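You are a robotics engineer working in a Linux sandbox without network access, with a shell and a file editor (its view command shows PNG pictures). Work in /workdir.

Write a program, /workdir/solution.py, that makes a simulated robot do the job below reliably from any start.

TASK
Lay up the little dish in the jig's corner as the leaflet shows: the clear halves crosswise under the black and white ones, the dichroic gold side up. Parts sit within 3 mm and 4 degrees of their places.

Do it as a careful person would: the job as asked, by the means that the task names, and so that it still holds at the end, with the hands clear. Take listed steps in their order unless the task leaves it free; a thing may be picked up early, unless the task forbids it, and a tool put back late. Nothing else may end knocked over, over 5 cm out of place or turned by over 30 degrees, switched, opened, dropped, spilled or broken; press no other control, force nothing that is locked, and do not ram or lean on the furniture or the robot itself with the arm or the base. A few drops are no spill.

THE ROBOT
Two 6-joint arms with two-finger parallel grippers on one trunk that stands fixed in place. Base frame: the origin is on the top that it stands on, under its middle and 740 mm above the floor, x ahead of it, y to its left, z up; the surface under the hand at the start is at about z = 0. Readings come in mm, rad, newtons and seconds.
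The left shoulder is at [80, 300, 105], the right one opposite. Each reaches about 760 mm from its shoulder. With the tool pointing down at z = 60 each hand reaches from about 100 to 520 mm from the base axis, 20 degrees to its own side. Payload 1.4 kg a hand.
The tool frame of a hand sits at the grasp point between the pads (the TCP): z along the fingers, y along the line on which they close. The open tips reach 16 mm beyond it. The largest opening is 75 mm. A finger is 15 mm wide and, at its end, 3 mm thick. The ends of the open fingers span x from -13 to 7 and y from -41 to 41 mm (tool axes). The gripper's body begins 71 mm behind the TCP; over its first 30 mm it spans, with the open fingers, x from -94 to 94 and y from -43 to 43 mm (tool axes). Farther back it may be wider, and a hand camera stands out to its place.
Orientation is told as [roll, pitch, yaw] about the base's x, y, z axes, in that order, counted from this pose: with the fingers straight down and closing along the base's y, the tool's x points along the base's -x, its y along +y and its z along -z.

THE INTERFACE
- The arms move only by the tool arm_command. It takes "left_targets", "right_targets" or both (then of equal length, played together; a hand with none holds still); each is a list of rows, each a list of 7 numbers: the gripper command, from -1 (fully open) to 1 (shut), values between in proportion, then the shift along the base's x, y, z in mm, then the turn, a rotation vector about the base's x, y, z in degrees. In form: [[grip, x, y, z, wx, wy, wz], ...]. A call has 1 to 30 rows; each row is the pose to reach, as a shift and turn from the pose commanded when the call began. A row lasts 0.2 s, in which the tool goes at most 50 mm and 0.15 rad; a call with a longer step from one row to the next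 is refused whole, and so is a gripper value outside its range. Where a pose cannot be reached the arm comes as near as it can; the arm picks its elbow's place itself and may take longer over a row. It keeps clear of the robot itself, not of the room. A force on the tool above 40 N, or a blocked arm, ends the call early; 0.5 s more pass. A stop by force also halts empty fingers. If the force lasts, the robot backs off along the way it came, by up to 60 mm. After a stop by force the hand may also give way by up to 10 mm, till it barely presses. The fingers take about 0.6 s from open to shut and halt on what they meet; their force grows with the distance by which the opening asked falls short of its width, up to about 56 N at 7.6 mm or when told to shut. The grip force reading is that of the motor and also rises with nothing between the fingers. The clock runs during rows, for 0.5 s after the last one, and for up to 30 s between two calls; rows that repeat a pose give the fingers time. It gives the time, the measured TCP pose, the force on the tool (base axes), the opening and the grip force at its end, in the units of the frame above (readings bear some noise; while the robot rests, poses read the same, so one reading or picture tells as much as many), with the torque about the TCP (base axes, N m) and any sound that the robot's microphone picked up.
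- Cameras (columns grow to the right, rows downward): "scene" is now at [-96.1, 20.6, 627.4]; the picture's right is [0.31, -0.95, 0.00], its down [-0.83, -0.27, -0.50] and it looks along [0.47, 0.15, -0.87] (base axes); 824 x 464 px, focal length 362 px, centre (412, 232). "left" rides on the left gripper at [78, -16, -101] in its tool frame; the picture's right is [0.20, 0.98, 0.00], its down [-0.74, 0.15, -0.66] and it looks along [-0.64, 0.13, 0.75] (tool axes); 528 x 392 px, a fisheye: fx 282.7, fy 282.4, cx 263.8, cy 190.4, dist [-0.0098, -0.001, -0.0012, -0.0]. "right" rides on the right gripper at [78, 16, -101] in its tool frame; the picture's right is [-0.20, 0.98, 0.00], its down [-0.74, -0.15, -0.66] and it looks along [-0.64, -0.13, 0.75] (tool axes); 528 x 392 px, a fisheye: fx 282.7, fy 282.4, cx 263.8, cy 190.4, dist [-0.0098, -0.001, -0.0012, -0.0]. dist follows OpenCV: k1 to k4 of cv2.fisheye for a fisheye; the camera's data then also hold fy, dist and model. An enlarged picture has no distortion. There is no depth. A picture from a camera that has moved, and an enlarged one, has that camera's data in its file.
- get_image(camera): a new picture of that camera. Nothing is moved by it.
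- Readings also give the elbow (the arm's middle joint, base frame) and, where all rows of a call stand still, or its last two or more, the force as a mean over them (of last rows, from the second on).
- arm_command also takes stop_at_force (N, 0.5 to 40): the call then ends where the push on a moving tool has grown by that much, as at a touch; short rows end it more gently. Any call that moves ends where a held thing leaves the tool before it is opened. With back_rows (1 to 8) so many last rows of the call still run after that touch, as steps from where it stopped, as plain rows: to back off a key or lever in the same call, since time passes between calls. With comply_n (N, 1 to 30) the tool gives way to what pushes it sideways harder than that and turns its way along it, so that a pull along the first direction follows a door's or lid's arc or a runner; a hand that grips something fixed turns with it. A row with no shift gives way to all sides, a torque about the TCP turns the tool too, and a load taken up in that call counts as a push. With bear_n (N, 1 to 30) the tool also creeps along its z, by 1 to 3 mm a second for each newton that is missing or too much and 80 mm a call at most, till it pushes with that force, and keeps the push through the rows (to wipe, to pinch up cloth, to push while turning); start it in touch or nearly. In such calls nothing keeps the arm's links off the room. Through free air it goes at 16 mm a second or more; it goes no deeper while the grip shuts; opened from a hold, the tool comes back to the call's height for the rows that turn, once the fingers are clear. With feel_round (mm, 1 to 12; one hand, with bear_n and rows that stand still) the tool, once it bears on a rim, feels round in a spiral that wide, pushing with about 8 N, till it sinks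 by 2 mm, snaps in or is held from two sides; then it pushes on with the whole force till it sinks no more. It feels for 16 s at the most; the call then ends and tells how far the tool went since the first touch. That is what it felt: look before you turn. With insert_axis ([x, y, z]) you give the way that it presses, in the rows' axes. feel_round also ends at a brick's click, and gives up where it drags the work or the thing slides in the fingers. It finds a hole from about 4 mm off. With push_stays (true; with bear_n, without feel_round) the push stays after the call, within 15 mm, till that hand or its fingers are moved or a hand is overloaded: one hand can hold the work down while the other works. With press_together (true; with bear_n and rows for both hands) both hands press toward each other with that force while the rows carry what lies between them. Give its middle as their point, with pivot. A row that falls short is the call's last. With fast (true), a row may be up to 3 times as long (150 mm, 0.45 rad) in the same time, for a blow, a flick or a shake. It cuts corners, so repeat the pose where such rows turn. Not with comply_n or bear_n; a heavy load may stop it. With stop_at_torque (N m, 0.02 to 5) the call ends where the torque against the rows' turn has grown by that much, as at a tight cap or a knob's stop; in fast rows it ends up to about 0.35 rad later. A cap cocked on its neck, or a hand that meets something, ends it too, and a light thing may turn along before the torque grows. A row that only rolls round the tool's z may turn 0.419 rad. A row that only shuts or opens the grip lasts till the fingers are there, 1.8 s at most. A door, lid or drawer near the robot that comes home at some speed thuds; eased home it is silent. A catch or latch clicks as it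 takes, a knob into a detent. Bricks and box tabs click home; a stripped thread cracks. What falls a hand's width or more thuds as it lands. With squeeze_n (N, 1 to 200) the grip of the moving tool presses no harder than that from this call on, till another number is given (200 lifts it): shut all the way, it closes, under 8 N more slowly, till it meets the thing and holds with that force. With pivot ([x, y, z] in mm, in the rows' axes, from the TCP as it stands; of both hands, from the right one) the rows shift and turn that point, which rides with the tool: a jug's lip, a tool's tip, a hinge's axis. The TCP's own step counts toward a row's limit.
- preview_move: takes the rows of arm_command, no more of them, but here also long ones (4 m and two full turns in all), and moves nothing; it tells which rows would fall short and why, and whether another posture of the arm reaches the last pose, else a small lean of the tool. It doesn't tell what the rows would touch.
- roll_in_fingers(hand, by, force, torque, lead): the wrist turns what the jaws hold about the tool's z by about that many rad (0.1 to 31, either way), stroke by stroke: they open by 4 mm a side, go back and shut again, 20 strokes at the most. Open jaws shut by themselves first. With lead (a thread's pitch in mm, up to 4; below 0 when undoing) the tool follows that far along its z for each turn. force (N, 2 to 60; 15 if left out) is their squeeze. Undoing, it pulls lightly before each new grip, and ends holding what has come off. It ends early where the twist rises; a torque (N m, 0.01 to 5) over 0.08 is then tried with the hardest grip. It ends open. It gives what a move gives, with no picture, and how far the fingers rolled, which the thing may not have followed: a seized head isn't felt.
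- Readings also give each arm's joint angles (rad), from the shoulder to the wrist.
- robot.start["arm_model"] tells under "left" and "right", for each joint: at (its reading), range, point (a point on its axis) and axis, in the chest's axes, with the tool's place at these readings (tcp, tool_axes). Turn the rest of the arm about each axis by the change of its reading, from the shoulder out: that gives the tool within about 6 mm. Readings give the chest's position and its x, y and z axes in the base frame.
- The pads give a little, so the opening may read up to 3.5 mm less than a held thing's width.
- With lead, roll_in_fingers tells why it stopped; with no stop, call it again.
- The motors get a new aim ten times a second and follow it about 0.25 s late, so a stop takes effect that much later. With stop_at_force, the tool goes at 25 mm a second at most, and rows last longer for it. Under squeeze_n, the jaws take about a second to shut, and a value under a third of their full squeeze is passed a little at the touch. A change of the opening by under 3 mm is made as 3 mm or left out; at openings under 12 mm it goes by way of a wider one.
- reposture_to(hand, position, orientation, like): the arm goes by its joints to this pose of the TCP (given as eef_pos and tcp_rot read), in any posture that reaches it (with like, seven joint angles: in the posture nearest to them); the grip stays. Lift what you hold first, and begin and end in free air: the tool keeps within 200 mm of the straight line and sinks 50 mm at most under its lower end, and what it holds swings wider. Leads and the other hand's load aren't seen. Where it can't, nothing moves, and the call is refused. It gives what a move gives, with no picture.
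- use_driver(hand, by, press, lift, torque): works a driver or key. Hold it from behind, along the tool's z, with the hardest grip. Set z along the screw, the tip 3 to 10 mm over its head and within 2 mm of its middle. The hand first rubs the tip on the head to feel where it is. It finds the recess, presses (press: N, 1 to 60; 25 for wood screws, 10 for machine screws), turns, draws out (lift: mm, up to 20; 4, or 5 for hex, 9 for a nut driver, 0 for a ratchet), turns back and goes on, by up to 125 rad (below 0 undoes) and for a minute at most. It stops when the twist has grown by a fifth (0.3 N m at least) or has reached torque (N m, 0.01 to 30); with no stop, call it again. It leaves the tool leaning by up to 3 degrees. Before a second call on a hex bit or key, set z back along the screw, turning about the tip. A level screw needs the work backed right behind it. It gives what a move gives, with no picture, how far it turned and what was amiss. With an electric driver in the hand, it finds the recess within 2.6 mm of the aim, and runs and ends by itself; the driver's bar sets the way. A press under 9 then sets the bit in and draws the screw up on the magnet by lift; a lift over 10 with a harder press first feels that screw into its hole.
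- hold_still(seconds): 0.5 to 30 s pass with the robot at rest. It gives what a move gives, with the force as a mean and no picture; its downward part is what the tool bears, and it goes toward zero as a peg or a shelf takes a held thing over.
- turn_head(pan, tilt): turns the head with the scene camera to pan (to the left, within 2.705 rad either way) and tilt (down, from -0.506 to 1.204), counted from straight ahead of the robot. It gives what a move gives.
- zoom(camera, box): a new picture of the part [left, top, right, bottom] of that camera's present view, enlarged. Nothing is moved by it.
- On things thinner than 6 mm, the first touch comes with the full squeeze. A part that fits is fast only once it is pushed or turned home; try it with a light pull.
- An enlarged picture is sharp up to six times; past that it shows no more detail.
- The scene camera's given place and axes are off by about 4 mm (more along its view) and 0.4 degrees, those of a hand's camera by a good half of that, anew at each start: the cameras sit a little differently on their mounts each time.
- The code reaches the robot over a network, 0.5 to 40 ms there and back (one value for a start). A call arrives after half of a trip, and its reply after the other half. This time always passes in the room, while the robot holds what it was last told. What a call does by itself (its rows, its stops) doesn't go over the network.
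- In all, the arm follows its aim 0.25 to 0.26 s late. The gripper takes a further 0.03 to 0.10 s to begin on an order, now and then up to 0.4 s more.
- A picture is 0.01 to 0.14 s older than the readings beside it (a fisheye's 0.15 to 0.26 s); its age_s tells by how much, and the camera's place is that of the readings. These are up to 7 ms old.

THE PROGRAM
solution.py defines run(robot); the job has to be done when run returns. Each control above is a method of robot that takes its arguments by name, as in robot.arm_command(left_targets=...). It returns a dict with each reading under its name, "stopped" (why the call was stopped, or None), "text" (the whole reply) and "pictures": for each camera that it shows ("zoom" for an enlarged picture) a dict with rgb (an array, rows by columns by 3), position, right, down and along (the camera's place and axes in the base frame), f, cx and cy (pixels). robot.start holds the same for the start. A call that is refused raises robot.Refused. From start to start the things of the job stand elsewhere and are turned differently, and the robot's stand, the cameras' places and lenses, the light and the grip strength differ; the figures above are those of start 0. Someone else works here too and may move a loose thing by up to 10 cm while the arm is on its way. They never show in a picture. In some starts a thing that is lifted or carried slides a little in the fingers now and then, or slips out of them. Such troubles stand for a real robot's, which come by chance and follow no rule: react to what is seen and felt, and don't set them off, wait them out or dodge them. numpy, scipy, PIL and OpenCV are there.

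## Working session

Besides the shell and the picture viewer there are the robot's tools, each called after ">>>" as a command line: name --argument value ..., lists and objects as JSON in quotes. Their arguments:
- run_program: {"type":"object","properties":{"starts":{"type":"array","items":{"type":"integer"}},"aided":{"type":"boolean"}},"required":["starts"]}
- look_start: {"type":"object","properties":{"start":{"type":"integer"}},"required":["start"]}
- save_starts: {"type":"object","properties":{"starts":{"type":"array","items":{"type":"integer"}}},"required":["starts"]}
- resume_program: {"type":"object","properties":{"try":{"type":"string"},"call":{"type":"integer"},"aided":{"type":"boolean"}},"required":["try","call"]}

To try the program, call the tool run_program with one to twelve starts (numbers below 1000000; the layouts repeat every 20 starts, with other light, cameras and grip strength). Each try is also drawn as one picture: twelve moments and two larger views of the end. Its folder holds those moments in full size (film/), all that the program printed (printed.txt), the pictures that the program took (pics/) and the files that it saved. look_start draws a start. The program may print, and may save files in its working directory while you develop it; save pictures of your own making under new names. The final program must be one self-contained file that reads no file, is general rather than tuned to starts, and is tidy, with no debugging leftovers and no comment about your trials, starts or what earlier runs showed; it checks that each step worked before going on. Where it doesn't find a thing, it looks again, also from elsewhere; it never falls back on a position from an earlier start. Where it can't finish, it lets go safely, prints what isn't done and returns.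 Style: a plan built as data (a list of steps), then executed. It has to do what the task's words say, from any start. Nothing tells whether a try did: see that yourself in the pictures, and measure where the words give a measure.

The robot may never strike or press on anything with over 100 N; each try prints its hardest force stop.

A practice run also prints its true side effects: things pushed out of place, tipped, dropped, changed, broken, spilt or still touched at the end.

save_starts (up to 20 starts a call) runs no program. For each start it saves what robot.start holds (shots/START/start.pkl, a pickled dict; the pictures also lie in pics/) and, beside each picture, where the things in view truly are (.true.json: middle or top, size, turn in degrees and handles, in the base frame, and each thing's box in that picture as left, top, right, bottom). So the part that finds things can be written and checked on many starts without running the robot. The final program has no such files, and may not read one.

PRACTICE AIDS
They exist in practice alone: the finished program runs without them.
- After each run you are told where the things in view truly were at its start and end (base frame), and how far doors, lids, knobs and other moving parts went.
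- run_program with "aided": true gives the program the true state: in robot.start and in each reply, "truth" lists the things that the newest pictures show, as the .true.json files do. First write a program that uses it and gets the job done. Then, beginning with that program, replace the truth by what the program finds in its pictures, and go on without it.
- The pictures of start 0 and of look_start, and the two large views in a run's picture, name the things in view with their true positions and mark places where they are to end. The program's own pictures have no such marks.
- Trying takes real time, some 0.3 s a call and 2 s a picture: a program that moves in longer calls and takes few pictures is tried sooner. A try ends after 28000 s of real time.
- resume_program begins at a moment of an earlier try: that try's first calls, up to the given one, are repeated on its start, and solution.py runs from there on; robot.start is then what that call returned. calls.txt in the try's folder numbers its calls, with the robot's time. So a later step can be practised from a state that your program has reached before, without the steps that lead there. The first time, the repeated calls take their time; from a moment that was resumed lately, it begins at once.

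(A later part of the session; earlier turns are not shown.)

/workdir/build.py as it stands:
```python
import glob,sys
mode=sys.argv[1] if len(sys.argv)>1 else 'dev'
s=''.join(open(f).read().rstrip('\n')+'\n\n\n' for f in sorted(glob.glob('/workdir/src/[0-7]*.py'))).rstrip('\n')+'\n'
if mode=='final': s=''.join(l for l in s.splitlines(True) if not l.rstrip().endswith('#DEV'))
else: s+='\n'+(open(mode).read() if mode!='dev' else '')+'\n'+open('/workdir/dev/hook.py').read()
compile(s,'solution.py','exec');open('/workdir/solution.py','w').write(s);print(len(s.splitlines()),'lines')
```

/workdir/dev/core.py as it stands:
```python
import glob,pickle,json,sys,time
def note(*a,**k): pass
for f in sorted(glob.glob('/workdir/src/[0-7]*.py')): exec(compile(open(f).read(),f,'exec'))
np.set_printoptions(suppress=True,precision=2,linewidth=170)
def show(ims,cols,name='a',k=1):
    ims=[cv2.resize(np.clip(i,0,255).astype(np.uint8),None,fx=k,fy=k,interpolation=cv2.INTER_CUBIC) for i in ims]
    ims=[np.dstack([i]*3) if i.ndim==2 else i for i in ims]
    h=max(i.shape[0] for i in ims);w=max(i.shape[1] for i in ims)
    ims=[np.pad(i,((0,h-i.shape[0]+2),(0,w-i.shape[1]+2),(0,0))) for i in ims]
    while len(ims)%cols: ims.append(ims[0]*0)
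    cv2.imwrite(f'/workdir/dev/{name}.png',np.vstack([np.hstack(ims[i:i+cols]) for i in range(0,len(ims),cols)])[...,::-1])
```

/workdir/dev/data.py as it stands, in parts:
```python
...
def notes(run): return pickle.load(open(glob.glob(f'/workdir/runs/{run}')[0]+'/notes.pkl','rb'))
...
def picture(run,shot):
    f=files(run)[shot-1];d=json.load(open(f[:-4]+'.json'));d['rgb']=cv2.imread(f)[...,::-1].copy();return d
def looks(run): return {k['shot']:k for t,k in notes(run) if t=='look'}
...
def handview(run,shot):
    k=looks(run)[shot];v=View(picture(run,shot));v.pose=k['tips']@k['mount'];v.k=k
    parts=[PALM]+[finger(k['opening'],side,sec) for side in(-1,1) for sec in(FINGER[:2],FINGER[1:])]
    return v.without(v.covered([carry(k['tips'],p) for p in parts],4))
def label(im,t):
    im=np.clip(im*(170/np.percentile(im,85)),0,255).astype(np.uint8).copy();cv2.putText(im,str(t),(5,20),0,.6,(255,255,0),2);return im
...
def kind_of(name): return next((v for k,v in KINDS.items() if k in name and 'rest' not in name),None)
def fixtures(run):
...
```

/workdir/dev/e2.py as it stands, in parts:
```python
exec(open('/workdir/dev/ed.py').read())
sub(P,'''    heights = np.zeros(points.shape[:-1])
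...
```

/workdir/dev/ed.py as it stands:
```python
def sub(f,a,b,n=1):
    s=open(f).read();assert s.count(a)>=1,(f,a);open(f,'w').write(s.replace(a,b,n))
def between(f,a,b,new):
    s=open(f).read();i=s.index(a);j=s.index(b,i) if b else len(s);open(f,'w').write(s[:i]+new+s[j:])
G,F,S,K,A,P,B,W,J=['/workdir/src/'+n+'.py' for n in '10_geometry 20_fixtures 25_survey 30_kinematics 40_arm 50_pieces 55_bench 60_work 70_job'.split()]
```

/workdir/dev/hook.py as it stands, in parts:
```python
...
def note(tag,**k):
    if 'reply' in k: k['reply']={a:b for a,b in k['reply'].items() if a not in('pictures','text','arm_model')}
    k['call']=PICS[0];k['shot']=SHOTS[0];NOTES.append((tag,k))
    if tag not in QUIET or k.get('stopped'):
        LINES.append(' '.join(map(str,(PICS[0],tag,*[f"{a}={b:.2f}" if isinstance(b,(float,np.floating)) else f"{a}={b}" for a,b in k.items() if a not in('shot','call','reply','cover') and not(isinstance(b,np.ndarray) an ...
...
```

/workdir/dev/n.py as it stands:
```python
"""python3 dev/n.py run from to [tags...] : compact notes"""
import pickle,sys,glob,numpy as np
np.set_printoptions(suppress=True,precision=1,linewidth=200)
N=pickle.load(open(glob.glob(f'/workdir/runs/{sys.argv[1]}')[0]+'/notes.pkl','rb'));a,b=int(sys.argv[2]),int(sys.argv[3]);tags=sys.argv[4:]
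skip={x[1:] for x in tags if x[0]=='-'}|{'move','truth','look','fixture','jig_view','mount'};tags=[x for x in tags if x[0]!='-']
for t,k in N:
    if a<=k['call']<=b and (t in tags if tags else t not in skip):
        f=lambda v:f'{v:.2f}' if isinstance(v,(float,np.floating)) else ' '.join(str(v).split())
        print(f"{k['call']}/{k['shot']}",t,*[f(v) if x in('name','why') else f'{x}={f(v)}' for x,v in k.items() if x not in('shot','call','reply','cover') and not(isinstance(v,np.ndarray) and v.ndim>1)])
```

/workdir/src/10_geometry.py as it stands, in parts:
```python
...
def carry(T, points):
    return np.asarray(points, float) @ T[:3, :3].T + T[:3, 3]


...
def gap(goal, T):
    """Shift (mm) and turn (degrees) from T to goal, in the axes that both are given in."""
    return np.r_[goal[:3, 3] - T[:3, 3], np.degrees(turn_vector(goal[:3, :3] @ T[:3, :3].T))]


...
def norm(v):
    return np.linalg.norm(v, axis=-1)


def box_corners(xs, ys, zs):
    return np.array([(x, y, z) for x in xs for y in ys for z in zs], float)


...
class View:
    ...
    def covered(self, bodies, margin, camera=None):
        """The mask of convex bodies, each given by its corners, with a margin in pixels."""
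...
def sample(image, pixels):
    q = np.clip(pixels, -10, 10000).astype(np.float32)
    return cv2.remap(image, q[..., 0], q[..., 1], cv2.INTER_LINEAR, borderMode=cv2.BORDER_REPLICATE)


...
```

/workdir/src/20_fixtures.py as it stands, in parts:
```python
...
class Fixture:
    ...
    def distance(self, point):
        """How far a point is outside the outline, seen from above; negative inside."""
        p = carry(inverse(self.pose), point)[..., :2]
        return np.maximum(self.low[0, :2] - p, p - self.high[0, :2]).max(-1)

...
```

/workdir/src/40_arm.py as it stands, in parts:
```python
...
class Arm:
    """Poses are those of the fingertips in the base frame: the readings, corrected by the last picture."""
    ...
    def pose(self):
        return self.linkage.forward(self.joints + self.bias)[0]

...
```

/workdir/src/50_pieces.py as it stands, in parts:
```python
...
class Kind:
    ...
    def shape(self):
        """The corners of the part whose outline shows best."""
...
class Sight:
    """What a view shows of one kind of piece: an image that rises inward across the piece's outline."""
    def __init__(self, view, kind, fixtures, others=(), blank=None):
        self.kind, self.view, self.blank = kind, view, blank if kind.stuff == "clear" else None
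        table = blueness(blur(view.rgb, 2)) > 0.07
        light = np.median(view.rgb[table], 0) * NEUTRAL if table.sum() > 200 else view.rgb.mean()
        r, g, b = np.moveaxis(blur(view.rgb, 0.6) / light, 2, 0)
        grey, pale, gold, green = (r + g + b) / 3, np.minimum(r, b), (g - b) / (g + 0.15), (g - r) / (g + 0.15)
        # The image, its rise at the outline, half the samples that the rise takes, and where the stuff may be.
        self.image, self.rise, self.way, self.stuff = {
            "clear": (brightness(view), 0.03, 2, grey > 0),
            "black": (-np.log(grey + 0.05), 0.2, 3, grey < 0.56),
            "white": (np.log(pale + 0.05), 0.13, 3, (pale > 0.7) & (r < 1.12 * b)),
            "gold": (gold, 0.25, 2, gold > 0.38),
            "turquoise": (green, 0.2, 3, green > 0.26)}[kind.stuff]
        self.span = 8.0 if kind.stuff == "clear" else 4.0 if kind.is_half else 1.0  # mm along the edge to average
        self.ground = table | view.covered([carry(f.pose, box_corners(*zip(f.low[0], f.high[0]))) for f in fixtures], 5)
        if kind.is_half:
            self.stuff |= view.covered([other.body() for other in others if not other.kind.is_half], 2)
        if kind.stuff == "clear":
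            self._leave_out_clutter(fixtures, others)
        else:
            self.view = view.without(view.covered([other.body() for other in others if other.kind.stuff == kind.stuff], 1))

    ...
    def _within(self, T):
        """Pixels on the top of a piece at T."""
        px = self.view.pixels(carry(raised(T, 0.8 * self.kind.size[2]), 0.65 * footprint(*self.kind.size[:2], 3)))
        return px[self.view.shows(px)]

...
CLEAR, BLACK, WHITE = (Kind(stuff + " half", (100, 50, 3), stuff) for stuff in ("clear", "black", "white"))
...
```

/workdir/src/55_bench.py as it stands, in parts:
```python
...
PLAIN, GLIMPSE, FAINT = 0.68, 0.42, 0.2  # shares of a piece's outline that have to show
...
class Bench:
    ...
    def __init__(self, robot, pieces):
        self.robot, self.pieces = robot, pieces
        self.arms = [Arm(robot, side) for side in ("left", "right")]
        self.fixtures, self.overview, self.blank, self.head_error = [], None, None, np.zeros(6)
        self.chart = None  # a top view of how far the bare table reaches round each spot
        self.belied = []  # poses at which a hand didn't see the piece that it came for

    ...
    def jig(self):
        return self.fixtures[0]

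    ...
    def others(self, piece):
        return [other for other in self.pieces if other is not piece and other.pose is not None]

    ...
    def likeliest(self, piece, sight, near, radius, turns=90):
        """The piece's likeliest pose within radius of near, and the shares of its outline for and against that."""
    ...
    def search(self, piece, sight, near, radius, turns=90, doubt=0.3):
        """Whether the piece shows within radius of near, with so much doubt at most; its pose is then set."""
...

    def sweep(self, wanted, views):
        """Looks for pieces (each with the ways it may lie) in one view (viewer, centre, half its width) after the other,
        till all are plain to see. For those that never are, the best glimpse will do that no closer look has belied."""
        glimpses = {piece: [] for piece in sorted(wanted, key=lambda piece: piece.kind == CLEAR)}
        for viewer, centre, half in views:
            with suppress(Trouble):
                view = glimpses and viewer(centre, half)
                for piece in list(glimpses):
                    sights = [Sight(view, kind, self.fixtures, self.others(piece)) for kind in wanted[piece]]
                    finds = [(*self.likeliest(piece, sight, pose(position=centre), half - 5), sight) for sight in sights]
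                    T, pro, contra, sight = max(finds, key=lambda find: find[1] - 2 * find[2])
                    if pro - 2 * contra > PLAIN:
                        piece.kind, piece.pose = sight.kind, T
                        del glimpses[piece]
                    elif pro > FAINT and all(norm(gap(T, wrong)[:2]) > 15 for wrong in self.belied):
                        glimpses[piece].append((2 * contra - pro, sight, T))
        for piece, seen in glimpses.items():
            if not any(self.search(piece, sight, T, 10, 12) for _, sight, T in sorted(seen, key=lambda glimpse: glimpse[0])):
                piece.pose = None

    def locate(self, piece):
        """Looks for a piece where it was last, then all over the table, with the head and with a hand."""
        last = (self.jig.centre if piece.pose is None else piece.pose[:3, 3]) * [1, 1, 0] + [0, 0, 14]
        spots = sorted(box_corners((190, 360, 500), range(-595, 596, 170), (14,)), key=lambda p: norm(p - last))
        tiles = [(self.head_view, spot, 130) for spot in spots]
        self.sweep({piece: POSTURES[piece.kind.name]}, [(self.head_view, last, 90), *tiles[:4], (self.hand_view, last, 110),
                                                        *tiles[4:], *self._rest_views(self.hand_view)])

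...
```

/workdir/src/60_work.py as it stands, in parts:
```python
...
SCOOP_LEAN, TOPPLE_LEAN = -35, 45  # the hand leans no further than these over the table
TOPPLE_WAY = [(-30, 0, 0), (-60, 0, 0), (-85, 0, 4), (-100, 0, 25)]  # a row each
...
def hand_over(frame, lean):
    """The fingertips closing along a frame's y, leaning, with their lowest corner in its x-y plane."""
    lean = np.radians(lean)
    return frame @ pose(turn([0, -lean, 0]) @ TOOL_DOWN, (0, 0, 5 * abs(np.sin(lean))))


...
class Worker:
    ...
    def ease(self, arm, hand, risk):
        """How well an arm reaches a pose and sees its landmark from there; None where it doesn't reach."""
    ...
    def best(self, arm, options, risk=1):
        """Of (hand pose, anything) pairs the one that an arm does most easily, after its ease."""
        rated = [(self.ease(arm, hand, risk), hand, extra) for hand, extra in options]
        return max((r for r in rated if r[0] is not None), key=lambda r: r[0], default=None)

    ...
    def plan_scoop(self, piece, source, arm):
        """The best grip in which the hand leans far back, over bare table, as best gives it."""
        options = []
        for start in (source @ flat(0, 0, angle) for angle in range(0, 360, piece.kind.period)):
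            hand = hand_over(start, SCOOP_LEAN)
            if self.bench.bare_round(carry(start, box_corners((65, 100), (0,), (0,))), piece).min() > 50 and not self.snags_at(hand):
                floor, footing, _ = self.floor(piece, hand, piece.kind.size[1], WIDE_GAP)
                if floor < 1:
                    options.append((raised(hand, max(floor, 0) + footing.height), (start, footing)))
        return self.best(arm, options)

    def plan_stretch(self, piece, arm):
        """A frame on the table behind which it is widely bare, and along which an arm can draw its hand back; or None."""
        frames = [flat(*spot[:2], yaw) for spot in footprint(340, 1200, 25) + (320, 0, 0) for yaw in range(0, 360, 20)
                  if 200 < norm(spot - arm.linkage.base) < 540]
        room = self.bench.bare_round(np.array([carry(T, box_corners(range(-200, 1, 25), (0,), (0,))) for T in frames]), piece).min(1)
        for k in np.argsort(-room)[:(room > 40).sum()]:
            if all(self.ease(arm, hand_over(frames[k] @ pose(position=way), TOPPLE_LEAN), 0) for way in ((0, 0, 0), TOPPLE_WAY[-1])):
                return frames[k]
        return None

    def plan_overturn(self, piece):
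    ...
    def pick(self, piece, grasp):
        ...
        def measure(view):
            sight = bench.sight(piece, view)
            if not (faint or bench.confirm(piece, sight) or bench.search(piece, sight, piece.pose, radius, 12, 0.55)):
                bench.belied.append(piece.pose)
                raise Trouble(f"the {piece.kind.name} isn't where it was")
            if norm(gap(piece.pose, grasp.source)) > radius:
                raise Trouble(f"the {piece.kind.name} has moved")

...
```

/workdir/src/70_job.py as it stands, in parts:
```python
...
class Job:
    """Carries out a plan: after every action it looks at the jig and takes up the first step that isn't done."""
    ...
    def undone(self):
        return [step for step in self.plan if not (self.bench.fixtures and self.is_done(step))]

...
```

View /workdir/dev/a.png

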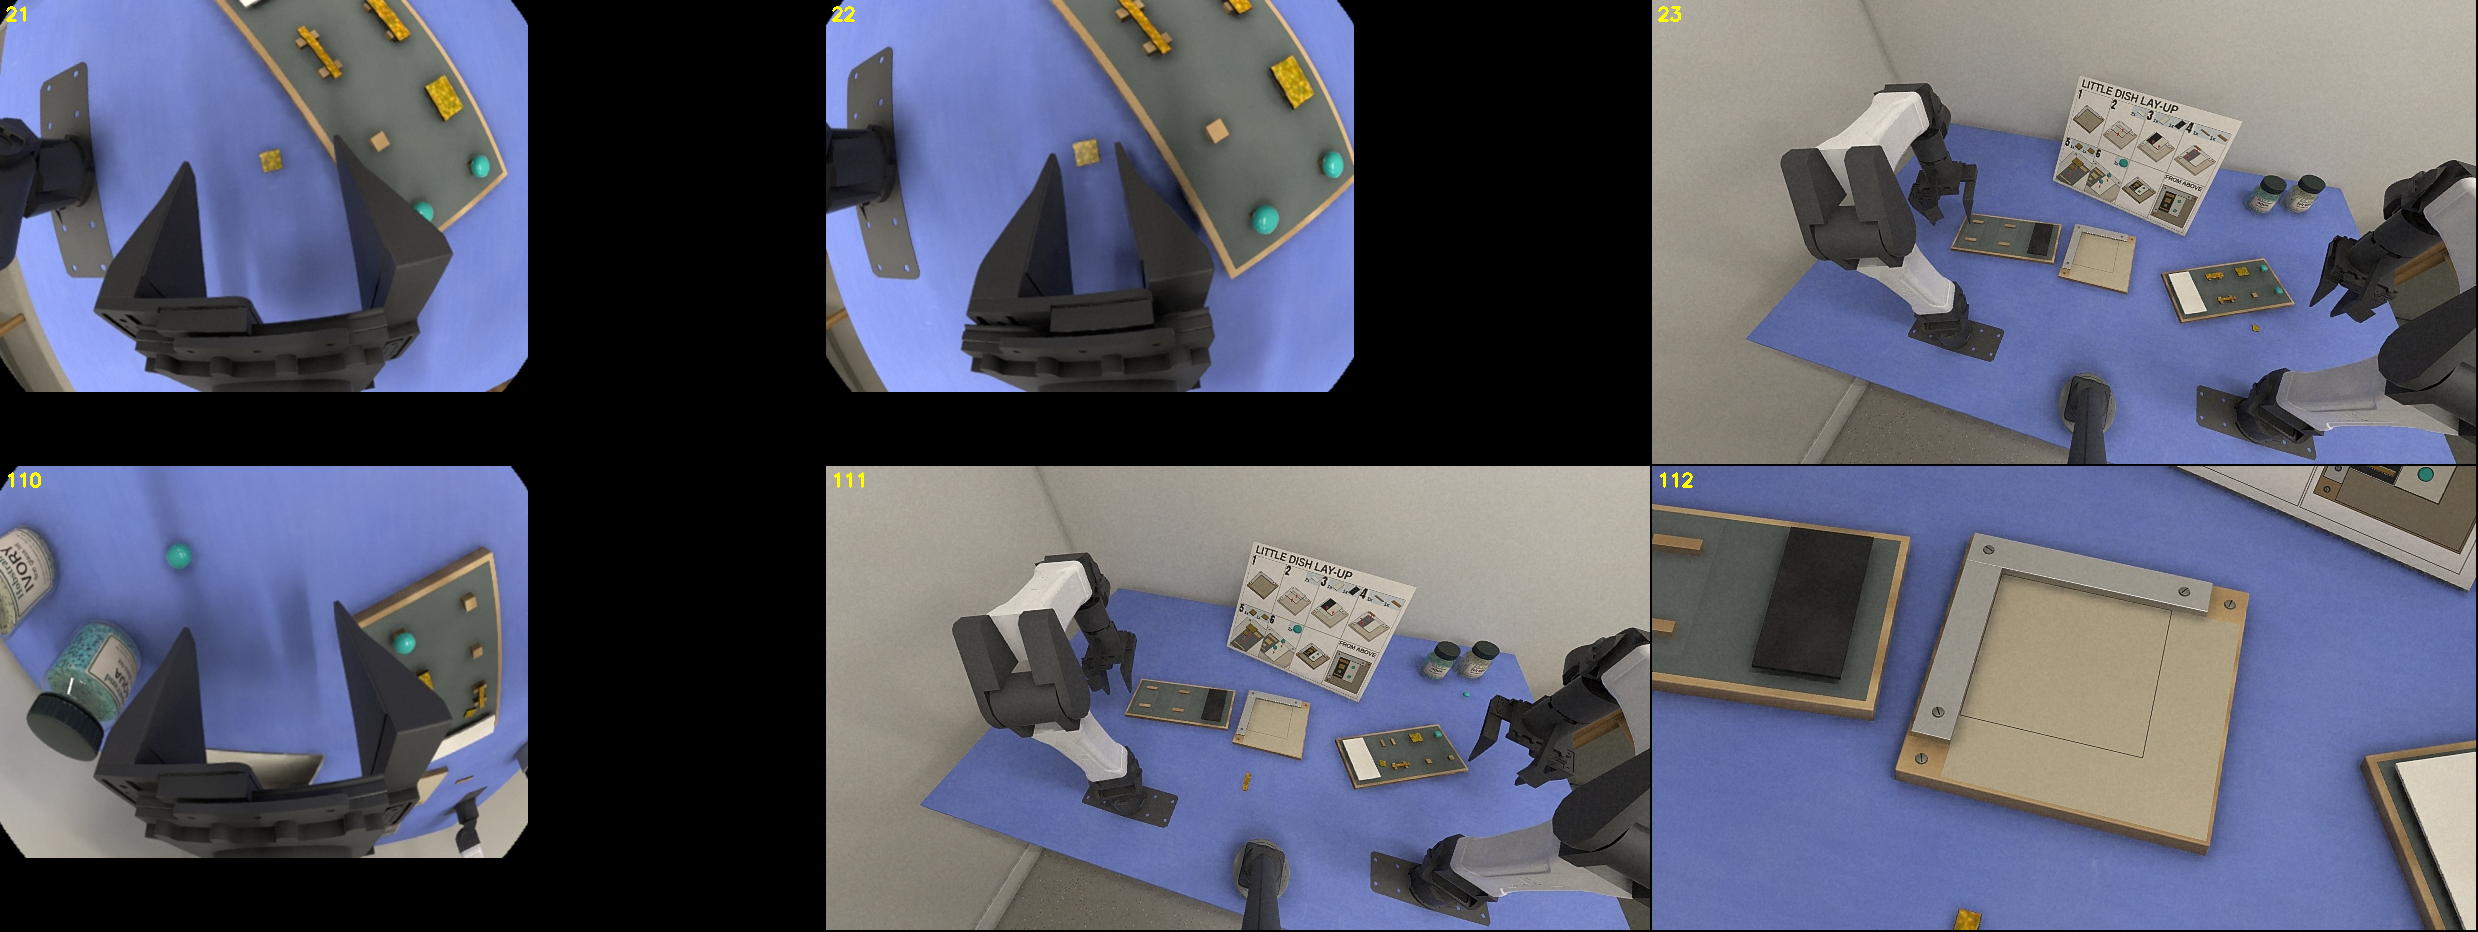

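```bash
cd /workdir && python3 dev/n.py 019_start37 318 360 -hidden| cut -c1-150 | grep -v "^3[0-9][0-9]/[0-9]* confirm \(white\|black\|broad\|slim\)"; cat > dev/t51.py <<'E'
exec(open('/workdir/dev/data.py').read())
R=[]
for d in sorted(glob.glob('/workdir/runs/0[12][189]*/notes.pkl')):
    run=d.split('/')[-2];L=looks(run)
    if run[:3] not in('018','019','021'): continue
    for t,k in notes(run):
        kd=kind_of(k.get('name','')) if t=='confirm' else None
        if kd and kd.stuff=='gold' and k['shot'] in L:
            v=handview(run,k['shot']);S=Sight(v,kd,fixtures(run));px=S._within(k['pose'])
            if len(px): R.append((float(np.median(sample(S.image,px[None]))),run,k['shot'],kd.name,k['pro']))
R.sort();print(len(R));print(*[(round(r[0],2),*r[1:4],round(float(r[4]),2)) for r in R[:22]],sep='\n')
E
python3 dev/t51.py
```

```text
318/104 load oblong pro=0.36 contra=0.00 d=[-0.1 -0. -0. -0. -0.1 0.1]
318/104 steer k=1.00 off=[ 0.6 1.9 0.1 -0.3 -0.4 -0.2] strain=0.42
320/105 steer k=1.00 off=[ 0.6 0.4 0.3 -0. -0. 0.3] strain=0.35
321/105 released oblong at=[ 250.3 -132.1 16.9] tips=13.78
325/106 state errors=[('cle', 0.0, 0.0, 0.0), ('cle', 0.0, 0.0, 0.0), ('bla', 0.2, 0.0, 0.0), ('whi', 0.0, 0.0, 0.0), ('bro', 0.5, 0.8, 0.0), ('sli', 
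325/106 grasp oblong side=left shift=0 angle=0 gap=8.00 lean=0 risk=0 foot=0.50 at=[254.3 -56.3 12. ] to=[343.7 169.1 18. ]
328/107 confirm oblong pro=0.00 contra=1.00 d=[0. 0. 0. 0. 0. 0.]
328/107 TROUBLE the oblong isn't where it was
335/112 search oblong radius=85 pro=1.00 contra=0.00 at=[ 267.3 -105.2 12. ] yaw=-0.19 tilt=0.00
336/113 state errors=[('cle', 0.0, 0.0, 0.0), ('cle', 0.0, 0.0, 0.0), ('bla', 0.1, 0.0, 0.2), ('whi', 0.0, 0.0, 0.0), ('bro', 0.2, 0.8, 0.1), ('sli', 
336/113 grasp oblong side=left shift=0 angle=90 gap=8.00 lean=8 risk=0 foot=0.50 at=[ 267.3 -105.2 12. ] to=[343.7 169.1 18. ]
340/114 confirm oblong pro=1.00 contra=0.00 d=[ 1. 1. 0. -0. 0. 0.2]
343/115 confirm oblong pro=1.00 contra=0.00 d=[-0.3 -0.3 -0. 0. -0. -0.5]
343/115 steer k=1.00 off=[-2.7 1. -1. 0.1 -0.2 0.4] strain=-0.71
345/116 confirm oblong pro=1.00 contra=0.00 d=[ 0.2 0.1 -0. 0. 0. 0.1]
345/116 steer k=1.10 off=[-0.7 0.5 1.1 -0.3 0.4 -0.2] strain=0.24
348/117 steer k=1.00 off=[ 1.5 0.2 -0.5 0.1 0.2 -0.1] strain=3.06
351/118 steer k=1.10 off=[ 1.1 0.9 -0.6 -0. 0. -0. ] strain=2.56
353/119 steer k=1.20 off=[ 0.4 0.6 -0.6 0. 0.2 0.1] strain=2.06
358/119 gripped oblong opening=0.10 off=[-0.6 1.1 -2.1] tips=0.09
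251
(-0.07, '021_start2', 59, 'slim bar', 0.85)
(-0.03, '021_start2', 62, 'slim bar', 0.86)
(-0.03, '021_start2', 60, 'slim bar', 0.86)
(-0.02, '021_start2', 61, 'slim bar', 0.57)
(-0.0, '021_start1', 73, 'broad bar', 0.8)
(0.0, '021_start1', 74, 'broad bar', 0.76)
(0.01, '019_start37', 107, 'oblong', 0.0)
(0.03, '021_start2', 28, 'oblong', 0.99)
(0.04, '021_start2', 30, 'oblong', 0.81)
(0.04, '021_start2', 27, 'oblong', 0.98)
(0.04, '021_start2', 26, 'oblong', 1.0)
(0.04, '021_start2', 29, 'oblong', 0.99)
(0.08, '019_start103', 99, 'slim bar', 0.0)
(0.21, '018_start113', 108, 'square', 0.0)
(0.34, '021_start1', 22, 'square', 0.0)
(0.34, '021_start1', 22, 'square', 0.0)
(0.47, '021_start2', 52, 'slim bar', 1.0)
(0.49, '021_start2', 53, 'slim bar', 1.0)
(0.49, '021_start1', 21, 'square', 1.0)
(0.5, '021_start2', 20, 'oblong', 1.0)
(0.51, '021_start2', 19, 'oblong', 1.0)
(0.55, '021_start2', 51, 'slim bar', 1.0)
```

```bash
cd /workdir && python3 dev/n.py 019_start103 285 312 -hidden| grep "slim\|TROU" | cut -c1-150;python3 dev/n.py 018_start113 320 345 -hidden| grep "square\|TROU" | cut -c1-150; cat > dev/v2.py <<'E'
"""shows shots: python3 dev/v2.py run shot... (or run:shot)"""
exec(open('/workdir/dev/data.py').read())
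ims=[];run=None
for a in sys.argv[1:]:
    if not a.isdigit(): run=a;continue
    im=picture(run,int(a))['rgb'];k=440/im.shape[1];ims.append(label(cv2.resize(im,None,fx=k,fy=k,interpolation=cv2.INTER_AREA).astype(float),a))
show(ims,3 if len(ims)>4 else 2)
E
python3 dev/v2.py 019_start103 98 99 018_start113 107 108
```

```text
293/98 grasp slim bar side=left shift=0 angle=0 gap=8.00 lean=0 risk=0 foot=-1.60 at=[177.8 -19.7 19. ] to=[295.4 231.2 18. ]
296/99 confirm slim bar pro=0.00 contra=1.00 d=[-0. 0. 0. -0. 0. -0.]
296/99 search slim bar radius=12 pro=1.00 contra=0.00 at=[184. -18.6 19. ] yaw=-64.83 tilt=0.00
299/100 confirm slim bar pro=1.00 contra=0.00 d=[-0.1 -0. 0. -0. -0. -0.4]
307/102 gripped slim bar opening=5.50 off=[-1.8 0.3 0.2] tips=-1.75
310/103 load slim bar pro=0.26 contra=0.00 d=[-1. 0.1 -0. 0. 0. -0. ]
312/104 load slim bar pro=0.27 contra=0.00 d=[-0. -0.1 -0. -0. 0. -0. ]
329/107 grasp square side=right shift=0 angle=0 gap=8.00 lean=0 foot=0.50 at=[ 358.9 -516.2 19. ] to=[ 319.6 -176.6 18. ]
332/108 confirm square pro=0.00 contra=1.00 d=[ 0.1 -0.8 0. 0. 0. 1.2]
332/108 TROUBLE the square isn't where it was
340/113 search square radius=85 pro=0.13 contra=0.03 at=[ 388.5 -558. 12. ] yaw=32.69 tilt=0.00
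341/114 search square radius=125 pro=0.11 contra=0.04 at=[ 388.7 -559.4 12. ] yaw=30.01 tilt=0.00
342/115 search square radius=125 pro=0.00 contra=1.00 at=[ 354.2 -513. 19. ] yaw=1.37 tilt=0.00
343/116 search square radius=125 pro=0.13 contra=0.04 at=[ 388.7 -560.1 12. ] yaw=29.66 tilt=0.00
344/117 search square radius=125 pro=0.00 contra=1.00 at=[ 587. -500.9 0. ] yaw=-15.39 tilt=0.00
```

View /workdir/dev/a.png

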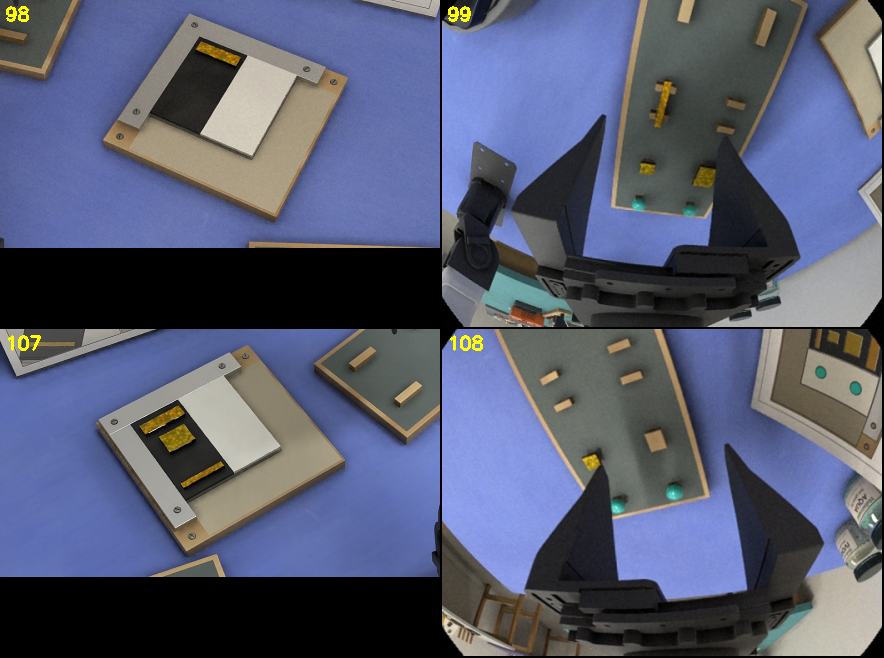

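```bash
cd /workdir && cat > dev/p.py <<'E'
exec(open('/workdir/dev/ed.py').read())
sub(P,'''        grey, pale, gold, green =''','''        wooden = view.covered([carry(f.pose, box_corners(*zip(f.low[0], f.high[0]))) for f in fixtures], 5)
        grey, pale, gold, green =''')
sub(P,'gold > 0.38),','gold > np.where(wooden, 0.38, 0.15)),')
sub(P,'self.ground = table | view.covered([carry(f.pose, box_corners(*zip(f.low[0], f.high[0]))) for f in fixtures], 5)','self.ground = table | wooden')
between(B,'    def sweep(self','    def locate','''    def sweep(self, wanted, views):
        """Looks for pieces (each with the ways it may lie) in one view (viewer, centre, half its width) after the other,
        till all are plain to see. For those that never are, the best glimpse will do."""
        glimpses = {piece: [] for piece in sorted(wanted, key=lambda piece: piece.kind == CLEAR)}
        for viewer, centre, half in views:
            with suppress(Trouble):
                view = glimpses and viewer(centre, half)
                for piece, seen in list(glimpses.items()):
                    for kind in wanted[piece]:
                        sight = Sight(view, kind, self.fixtures, self.others(piece))
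                        T, pro, contra = self.likeliest(piece, sight, pose(position=centre), half - 5)
                        belied = sum(kind == wrong.kind and norm(gap(T, wrong.pose)[:2]) < 15 for wrong in self.belied)
                        seen += [(pro - 2 * contra - 0.35 * belied - 0.1 * bool(kind.overturn), sight, T)] * int(pro > FAINT)
                    seen[:] = sorted(seen, key=lambda glimpse: -glimpse[0])[:6]
                    if seen and seen[0][0] > PLAIN:
                        _, sight, piece.pose = glimpses.pop(piece)[0]
                        piece.kind = sight.kind
        for piece, seen in glimpses.items():
            if not any(self.search(piece, sight, T, 10, 12) for _, sight, T in seen):
                piece.pose = None

''')
sub(B,"# poses at which a hand didn't see the piece that it came for","# pieces as they were thought to lie when a hand came for them and didn't see them")
sub(W,'bench.belied.append(piece.pose)','bench.belied.append(copy(piece))')
sub(W,'''        return self.best(arm, options)

    def plan_stretch''','''        return self.best(arm, options, 0)

    def plan_stretch''')
sub(W,'''        for k in np.argsort(-room)[:(room > 40).sum()]:
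            if all(self.ease(arm, hand_over(frames[k] @ pose(position=way), TOPPLE_LEAN), 0) for way in ((0, 0, 0), TOPPLE_WAY[-1])):
                return frames[k]
        return None
''','''        rated = [(self.bench.jig.distance(T[:3, 3]) / 20 - min(bare, 70), T) for T, bare in zip(frames, room) if bare > 40]
        for _, T in sorted(rated, key=lambda r: r[0]):
            if all(self.ease(arm, hand_over(T @ pose(position=way), TOPPLE_LEAN), 0) for way in ((0, 0, 0), TOPPLE_WAY[-1])):
                return T
        return None
''')
E
python3 dev/p.py && cat > dev/x6.py <<'E'
# practice only: lets go of pieces in mid-carry to exercise the recovery
CHANCE={True:.3,False:.55};RNG=[None];DONE=set()
_cmd=Arm._command
def _drop(self,rows,first_grip=None,**o):
    if RNG[0] is None: RNG[0]=np.random.default_rng(int(abs(self.robot.start['left_eef_pos'][0]*1000+self.robot.start['pictures']['scene']['position'][0]*777))+SEED)
    rows=np.array(rows,float)
    if self.load and id(self.load.piece) not in DONE and norm(rows[-1,:2])>100 and len(rows)>7:
        DONE.add(id(self.load.piece))
        if RNG[0].random()<CHANCE[self.load.piece.kind.is_half]:
            k=int(RNG[0].integers(2,len(rows)-2));op=float(np.clip(1-(self.load.width+14)/37.5,-1,1))
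            rr=[[self.grip if i<k else op,*map(float,r)] for i,r in enumerate(rows[:k+3])]
            note('INJECT',name=self.load.piece.kind.name,row=k,of=len(rows))
            self.robot.arm_command(**{self.side+'_targets':rr});rows=np.zeros((4,6))
    return _cmd(self,rows,first_grip,**o)
Arm._command=_drop
SEED=0
_ex=Job.execute
def _execute(self):
    _ex(self)
    for _ in range(3):
        bad=next(iter(self.undone()),None)
        if bad is None or bad.kind.is_half: return
        note('GIVEUP',name=bad.kind.name);print('GAVE UP',bad.kind.name);self.plan.remove(bad)
        self.bench.take_stock=lambda:None;_ex(self)
Job.execute=_execute
E
python3 build.py && python3 dev/t49.py | cut -c1-150 | head -8; cat dev/res.py
```

```text
1867 lines
0 | [490. -12.] -20 room 57 | [344.  37.] 120 room 73 | via [300.  29.] -45 right | ('right', 80) | 1s 5s
1 | [174. -86.] -80 room 78 | [174. 135.] 80 room 73 | via [ 471. -235.] -90 right | ('right', 80) | 0s 2s
2 | [150. -37.] -100 room 72 | [174. 159.] 80 room 82 | via [ 357. -235.] -90 right | ('right', 80) | 0s 2s
3 | [ 369. -135.] -120 room 58 | [344.  37.] 120 room 73 | via [329.   0.] 135 right | ('right', 80) | 2s 6s
4 | None | [393. -86.] 100 room 90 | via [329. -88.] 135 right | ('right', 80) | 1s 3s
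5 | [ 174. -110.] -80 room 71 | [ 441. -159.] 80 room 77 | via [ 329. -353.] 90 right | ('right', 80) | 0s 3s
6 | [ 150. -159.] -80 room 64 | [ 441. -110.] 100 room 62 | via [ 443. -147.] -90 right | ('right', 80) | 0s 1s
7 | [369. -37.] -120 room 81 | [441.  61.] -20 room 71 | via [443. -88.] -45 right | ('right', 80) | 1s 4s
"""summary of a batch: python3 dev/res.py 012"""
import glob,sys,pickle,os,numpy as np
from collections import Counter
for d in sorted(glob.glob(f'/workdir/runs/{sys.argv[1]}_*')):
    if not os.path.exists(d+'/notes.pkl'): print(d,'no notes',os.listdir(d));continue
    N=pickle.load(open(d+'/notes.pkl','rb'));c=Counter(t for t,k in N)
    print(os.path.basename(d),'calls',N[-1][1]['call'],'pics',N[-1][1]['shot'],'grips',c['gripped'],'pushes',c['pushed'],'|',*[f"{k['call']}:{k['why']};" for t,k in N if t=='TROUBLE'])
```

>>> run_program --starts '[122,138,140]' --aided true

```text
start 122: the program ran to its end; ended at 596 s after 419 calls; force stops 0; side effects: none; picture: runs/022_start122/film.png
truly, at the start (base frame, mm): clear glass half middle [275.0, 374.0, 21.0], turned -62.0 degrees; clear glass half middle [318.0, 295.0, 21.0], turned -62.0 degrees; black glass half middle [360.0, 215.0, 21.0], turned -62.0 degrees; white glass half middle [225.0, -157.0, 21.0], turned -84.0 degrees; broad dichroic bar middle [263.0, -235.0, 21.0], turned -84.0 degrees; slim dichroic bar middle [204.0, -242.0, 21.0], turned -84.0 degrees; dichroic oblong middle [271.0, -305.0, 21.0], turned -84.0 degrees; little dichroic square middle [211.0, -311.0, 21.0], turned -84.0 degrees; turquoise frit pebble middle [277.0, -360.0, 23.0], turned -84.0 degrees; turquoise frit pebble middle [217.0, -367.0, 23.0], turned -84.0 degrees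; ribbed sheet rest middle [318.0, 295.0, 10.0], turned -62.0 degrees; ribbed offcut rest middle [235.0, -256.0, 10.0], turned -84.0 degrees; sealed aqua frit jar middle [630.0, -420.0, 48.0], turned -102.0 degrees; lay-up leaflet middle [561.0, 3.0, 133.0], turned -90.0 degrees; sealed ivory frit jar middle [660.0, -520.0, 48.0], turned -82.0 degrees
truly, at the end (base frame, mm): clear glass half middle [315.0, 0.0, 14.0], turned -180.0 degrees; clear glass half middle [365.0, 0.0, 14.0], turned 180.0 degrees; black glass half middle [340.0, 25.0, 17.0], turned -90.0 degrees; white glass half middle [340.0, -25.0, 17.0], turned -90.0 degrees; broad dichroic bar middle [376.0, 26.0, 20.0], turned 90.0 degrees; slim dichroic bar middle [302.0, 26.0, 20.0], turned 89.0 degrees; dichroic oblong middle [348.0, 26.0, 20.0], turned -90.0 degrees; little dichroic square middle [323.0, 26.0, 20.0], turned 180.0 degrees; turquoise frit pebble middle [367.0, -25.0, 22.0], turned -22.0 degrees; turquoise frit pebble middle [315.0, -24.0, 22.0], turned -114.0 degrees; ribbed sheet rest middle [318.0, 295.0, 10.0], turned -62.0 degrees; ribbed offcut rest middle [235.0, -256.0, 10.0], turned -84.0 degrees; sealed aqua frit jar middle [630.0, -420.0, 48.0], turned -102.0 degrees; sealed ivory frit jar middle [660.0, -520.0, 48.0], turned -82.0 degrees
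The dish is laid up.

start 138: the program ran to its end; ended at 598 s after 425 calls; force stops 0; side effects: none; picture: runs/022_start138/film.png
truly, at the start (base frame, mm): clear glass half middle [257.0, 379.0, 21.0], turned -65.0 degrees; clear glass half middle [296.0, 298.0, 21.0], turned -65.0 degrees; black glass half middle [335.0, 217.0, 21.0], turned -65.0 degrees; white glass half middle [404.0, -121.0, 21.0], turned -106.0 degrees; broad dichroic bar middle [410.0, -208.0, 21.0], turned -106.0 degrees; slim dichroic bar middle [353.0, -192.0, 21.0], turned -106.0 degrees; dichroic oblong middle [391.0, -276.0, 21.0], turned -106.0 degrees; little dichroic square middle [333.0, -259.0, 21.0], turned -106.0 degrees; turquoise frit pebble middle [375.0, -330.0, 23.0], turned -106.0 degrees; turquoise frit pebble middle [318.0, -313.0, 23.0], turned -106.0 degrees; ribbed offcut rest middle [377.0, -217.0, 10.0], turned -106.0 degrees; ribbed sheet rest middle [296.0, 298.0, 10.0], turned -65.0 degrees; sealed aqua frit jar middle [630.0, -370.0, 48.0], turned -102.0 degrees; lay-up leaflet middle [611.0, 134.0, 133.0], turned -91.0 degrees; sealed ivory frit jar middle [660.0, -470.0, 48.0], turned -82.0 degrees
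truly, at the end (base frame, mm): clear glass half middle [315.0, 50.0, 14.0], turned -180.0 degrees; clear glass half middle [365.0, 50.0, 14.0], turned -180.0 degrees; black glass half middle [340.0, 75.0, 17.0], turned -90.0 degrees; white glass half middle [340.0, 25.0, 17.0], turned -90.0 degrees; broad dichroic bar middle [375.0, 74.0, 20.0], turned -90.0 degrees; slim dichroic bar middle [301.0, 76.0, 20.0], turned -89.0 degrees; dichroic oblong middle [349.0, 75.0, 20.0], turned -90.0 degrees; little dichroic square middle [322.0, 75.0, 20.0], turned -180.0 degrees; turquoise frit pebble middle [316.0, 25.0, 22.0], turned 134.0 degrees; turquoise frit pebble middle [363.0, 26.0, 22.0], turned -15.0 degrees; ribbed sheet rest middle [296.0, 298.0, 10.0], turned -65.0 degrees; ribbed offcut rest middle [377.0, -217.0, 10.0], turned -106.0 degrees; sealed aqua frit jar middle [630.0, -370.0, 48.0], turned -102.0 degrees; lay-up leaflet middle [611.0, 134.0, 133.0], turned -91.0 degrees; sealed ivory frit jar middle [660.0, -470.0, 48.0], turned -82.0 degrees
The dish is laid up.

start 140: the program ran to its end; ended at 716 s after 485 calls; force stops 0; side effects: none; picture: runs/022_start140/film.png
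truly, at the start (base frame, mm): clear glass half middle [341.0, 563.0, 21.0], turned -87.0 degrees; clear glass half middle [345.0, 473.0, 21.0], turned -87.0 degrees; black glass half middle [349.0, 383.0, 21.0], turned -87.0 degrees; white glass half middle [175.0, 15.0, 21.0], turned -62.0 degrees; broad dichroic bar middle [240.0, -43.0, 21.0], turned -62.0 degrees; slim dichroic bar middle [187.0, -71.0, 21.0], turned -62.0 degrees; dichroic oblong middle [273.0, -105.0, 21.0], turned -62.0 degrees; little dichroic square middle [220.0, -133.0, 21.0], turned -62.0 degrees; turquoise frit pebble middle [299.0, -155.0, 23.0], turned -62.0 degrees; turquoise frit pebble middle [246.0, -183.0, 23.0], turned -62.0 degrees; ribbed sheet rest middle [345.0, 473.0, 10.0], turned -87.0 degrees; sealed aqua frit jar middle [630.0, -220.0, 48.0], turned -102.0 degrees; lay-up leaflet middle [626.0, 140.0, 133.0], turned -79.0 degrees; sealed ivory frit jar middle [660.0, -320.0, 48.0], turned -82.0 degrees; ribbed offcut rest middle [222.0, -73.0, 10.0], turned -62.0 degrees
truly, at the end (base frame, mm): clear glass half middle [315.0, 200.0, 14.0], turned -180.0 degrees; clear glass half middle [365.0, 200.0, 14.0], turned 0.0 degrees; black glass half middle [340.0, 225.0, 17.0], turned -90.0 degrees; white glass half middle [340.0, 175.0, 17.0], turned 90.0 degrees; broad dichroic bar middle [377.0, 226.0, 20.0], turned -90.0 degrees; slim dichroic bar middle [302.0, 225.0, 20.0], turned -90.0 degrees; dichroic oblong middle [350.0, 225.0, 20.0], turned -90.0 degrees; little dichroic square middle [323.0, 226.0, 20.0], turned -180.0 degrees; turquoise frit pebble middle [365.0, 175.0, 22.0], turned -32.0 degrees; turquoise frit pebble middle [315.0, 174.0, 22.0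], turned 178.0 degrees; ribbed sheet rest middle [345.0, 473.0, 10.0], turned -87.0 degrees; ribbed offcut rest middle [222.0, -73.0, 10.0], turned -62.0 degrees; sealed aqua frit jar middle [630.0, -220.0, 48.0], turned -102.0 degrees; sealed ivory frit jar middle [660.0, -320.0, 48.0], turned -82.0 degrees; lay-up leaflet middle [626.0, 140.0, 133.0], turned -79.0 degrees
Starting over with this step: the clear half slipped out of the fingers.
Starting over with this step: something is under the fingers.
The dish is laid up.
```

```bash
cd /workdir && cat > dev/t52.py <<'E'
"""falls and what came of them"""
exec(open('/workdir/dev/data.py').read())
for d in sorted(glob.glob(f'/workdir/runs/{sys.argv[1]}_*/notes.pkl')):
    run=d.split('/')[-2];N=notes(run);o=[];print('==',run,N[-1][1]['call'],'calls',open(d[:-9]+'printed.txt').read().strip().splitlines()[-1][:150])
    for i,(t,k) in enumerate(N):
        if t=='TROUBLE': o.append(f"\n  {k['call']}{'*' if any(a=='INJECT' for a,_ in N[max(0,i-4):i]) else ''} {k['why'].replace('slipped out of the fingers','FELL').replace('the ','')}:")
        if t=='grasp' and o and len(o[-1])<150: o[-1]+=f" {'topple ' if 'topple' in k else ''}{k['name'].split()[0]}@{','.join(str(int(v)) for v in k['at'])}"+('' if 'topple' in k or k['to'][2]>11 and 280<k['to'][0]<390 and abs(k['to'][2]-12)+abs(k['to'][2]-18)<6.1 else '>aside')
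        if t=='shove' and o: o[-1]+=' shove'
        if t=='GIVEUP': o.append(f"\n  {k['call']} GIVEUP {k['name']}")
    print(''.join(o)[1:])
E
python3 build.py dev/x6.py
```

```text
1892 lines
```

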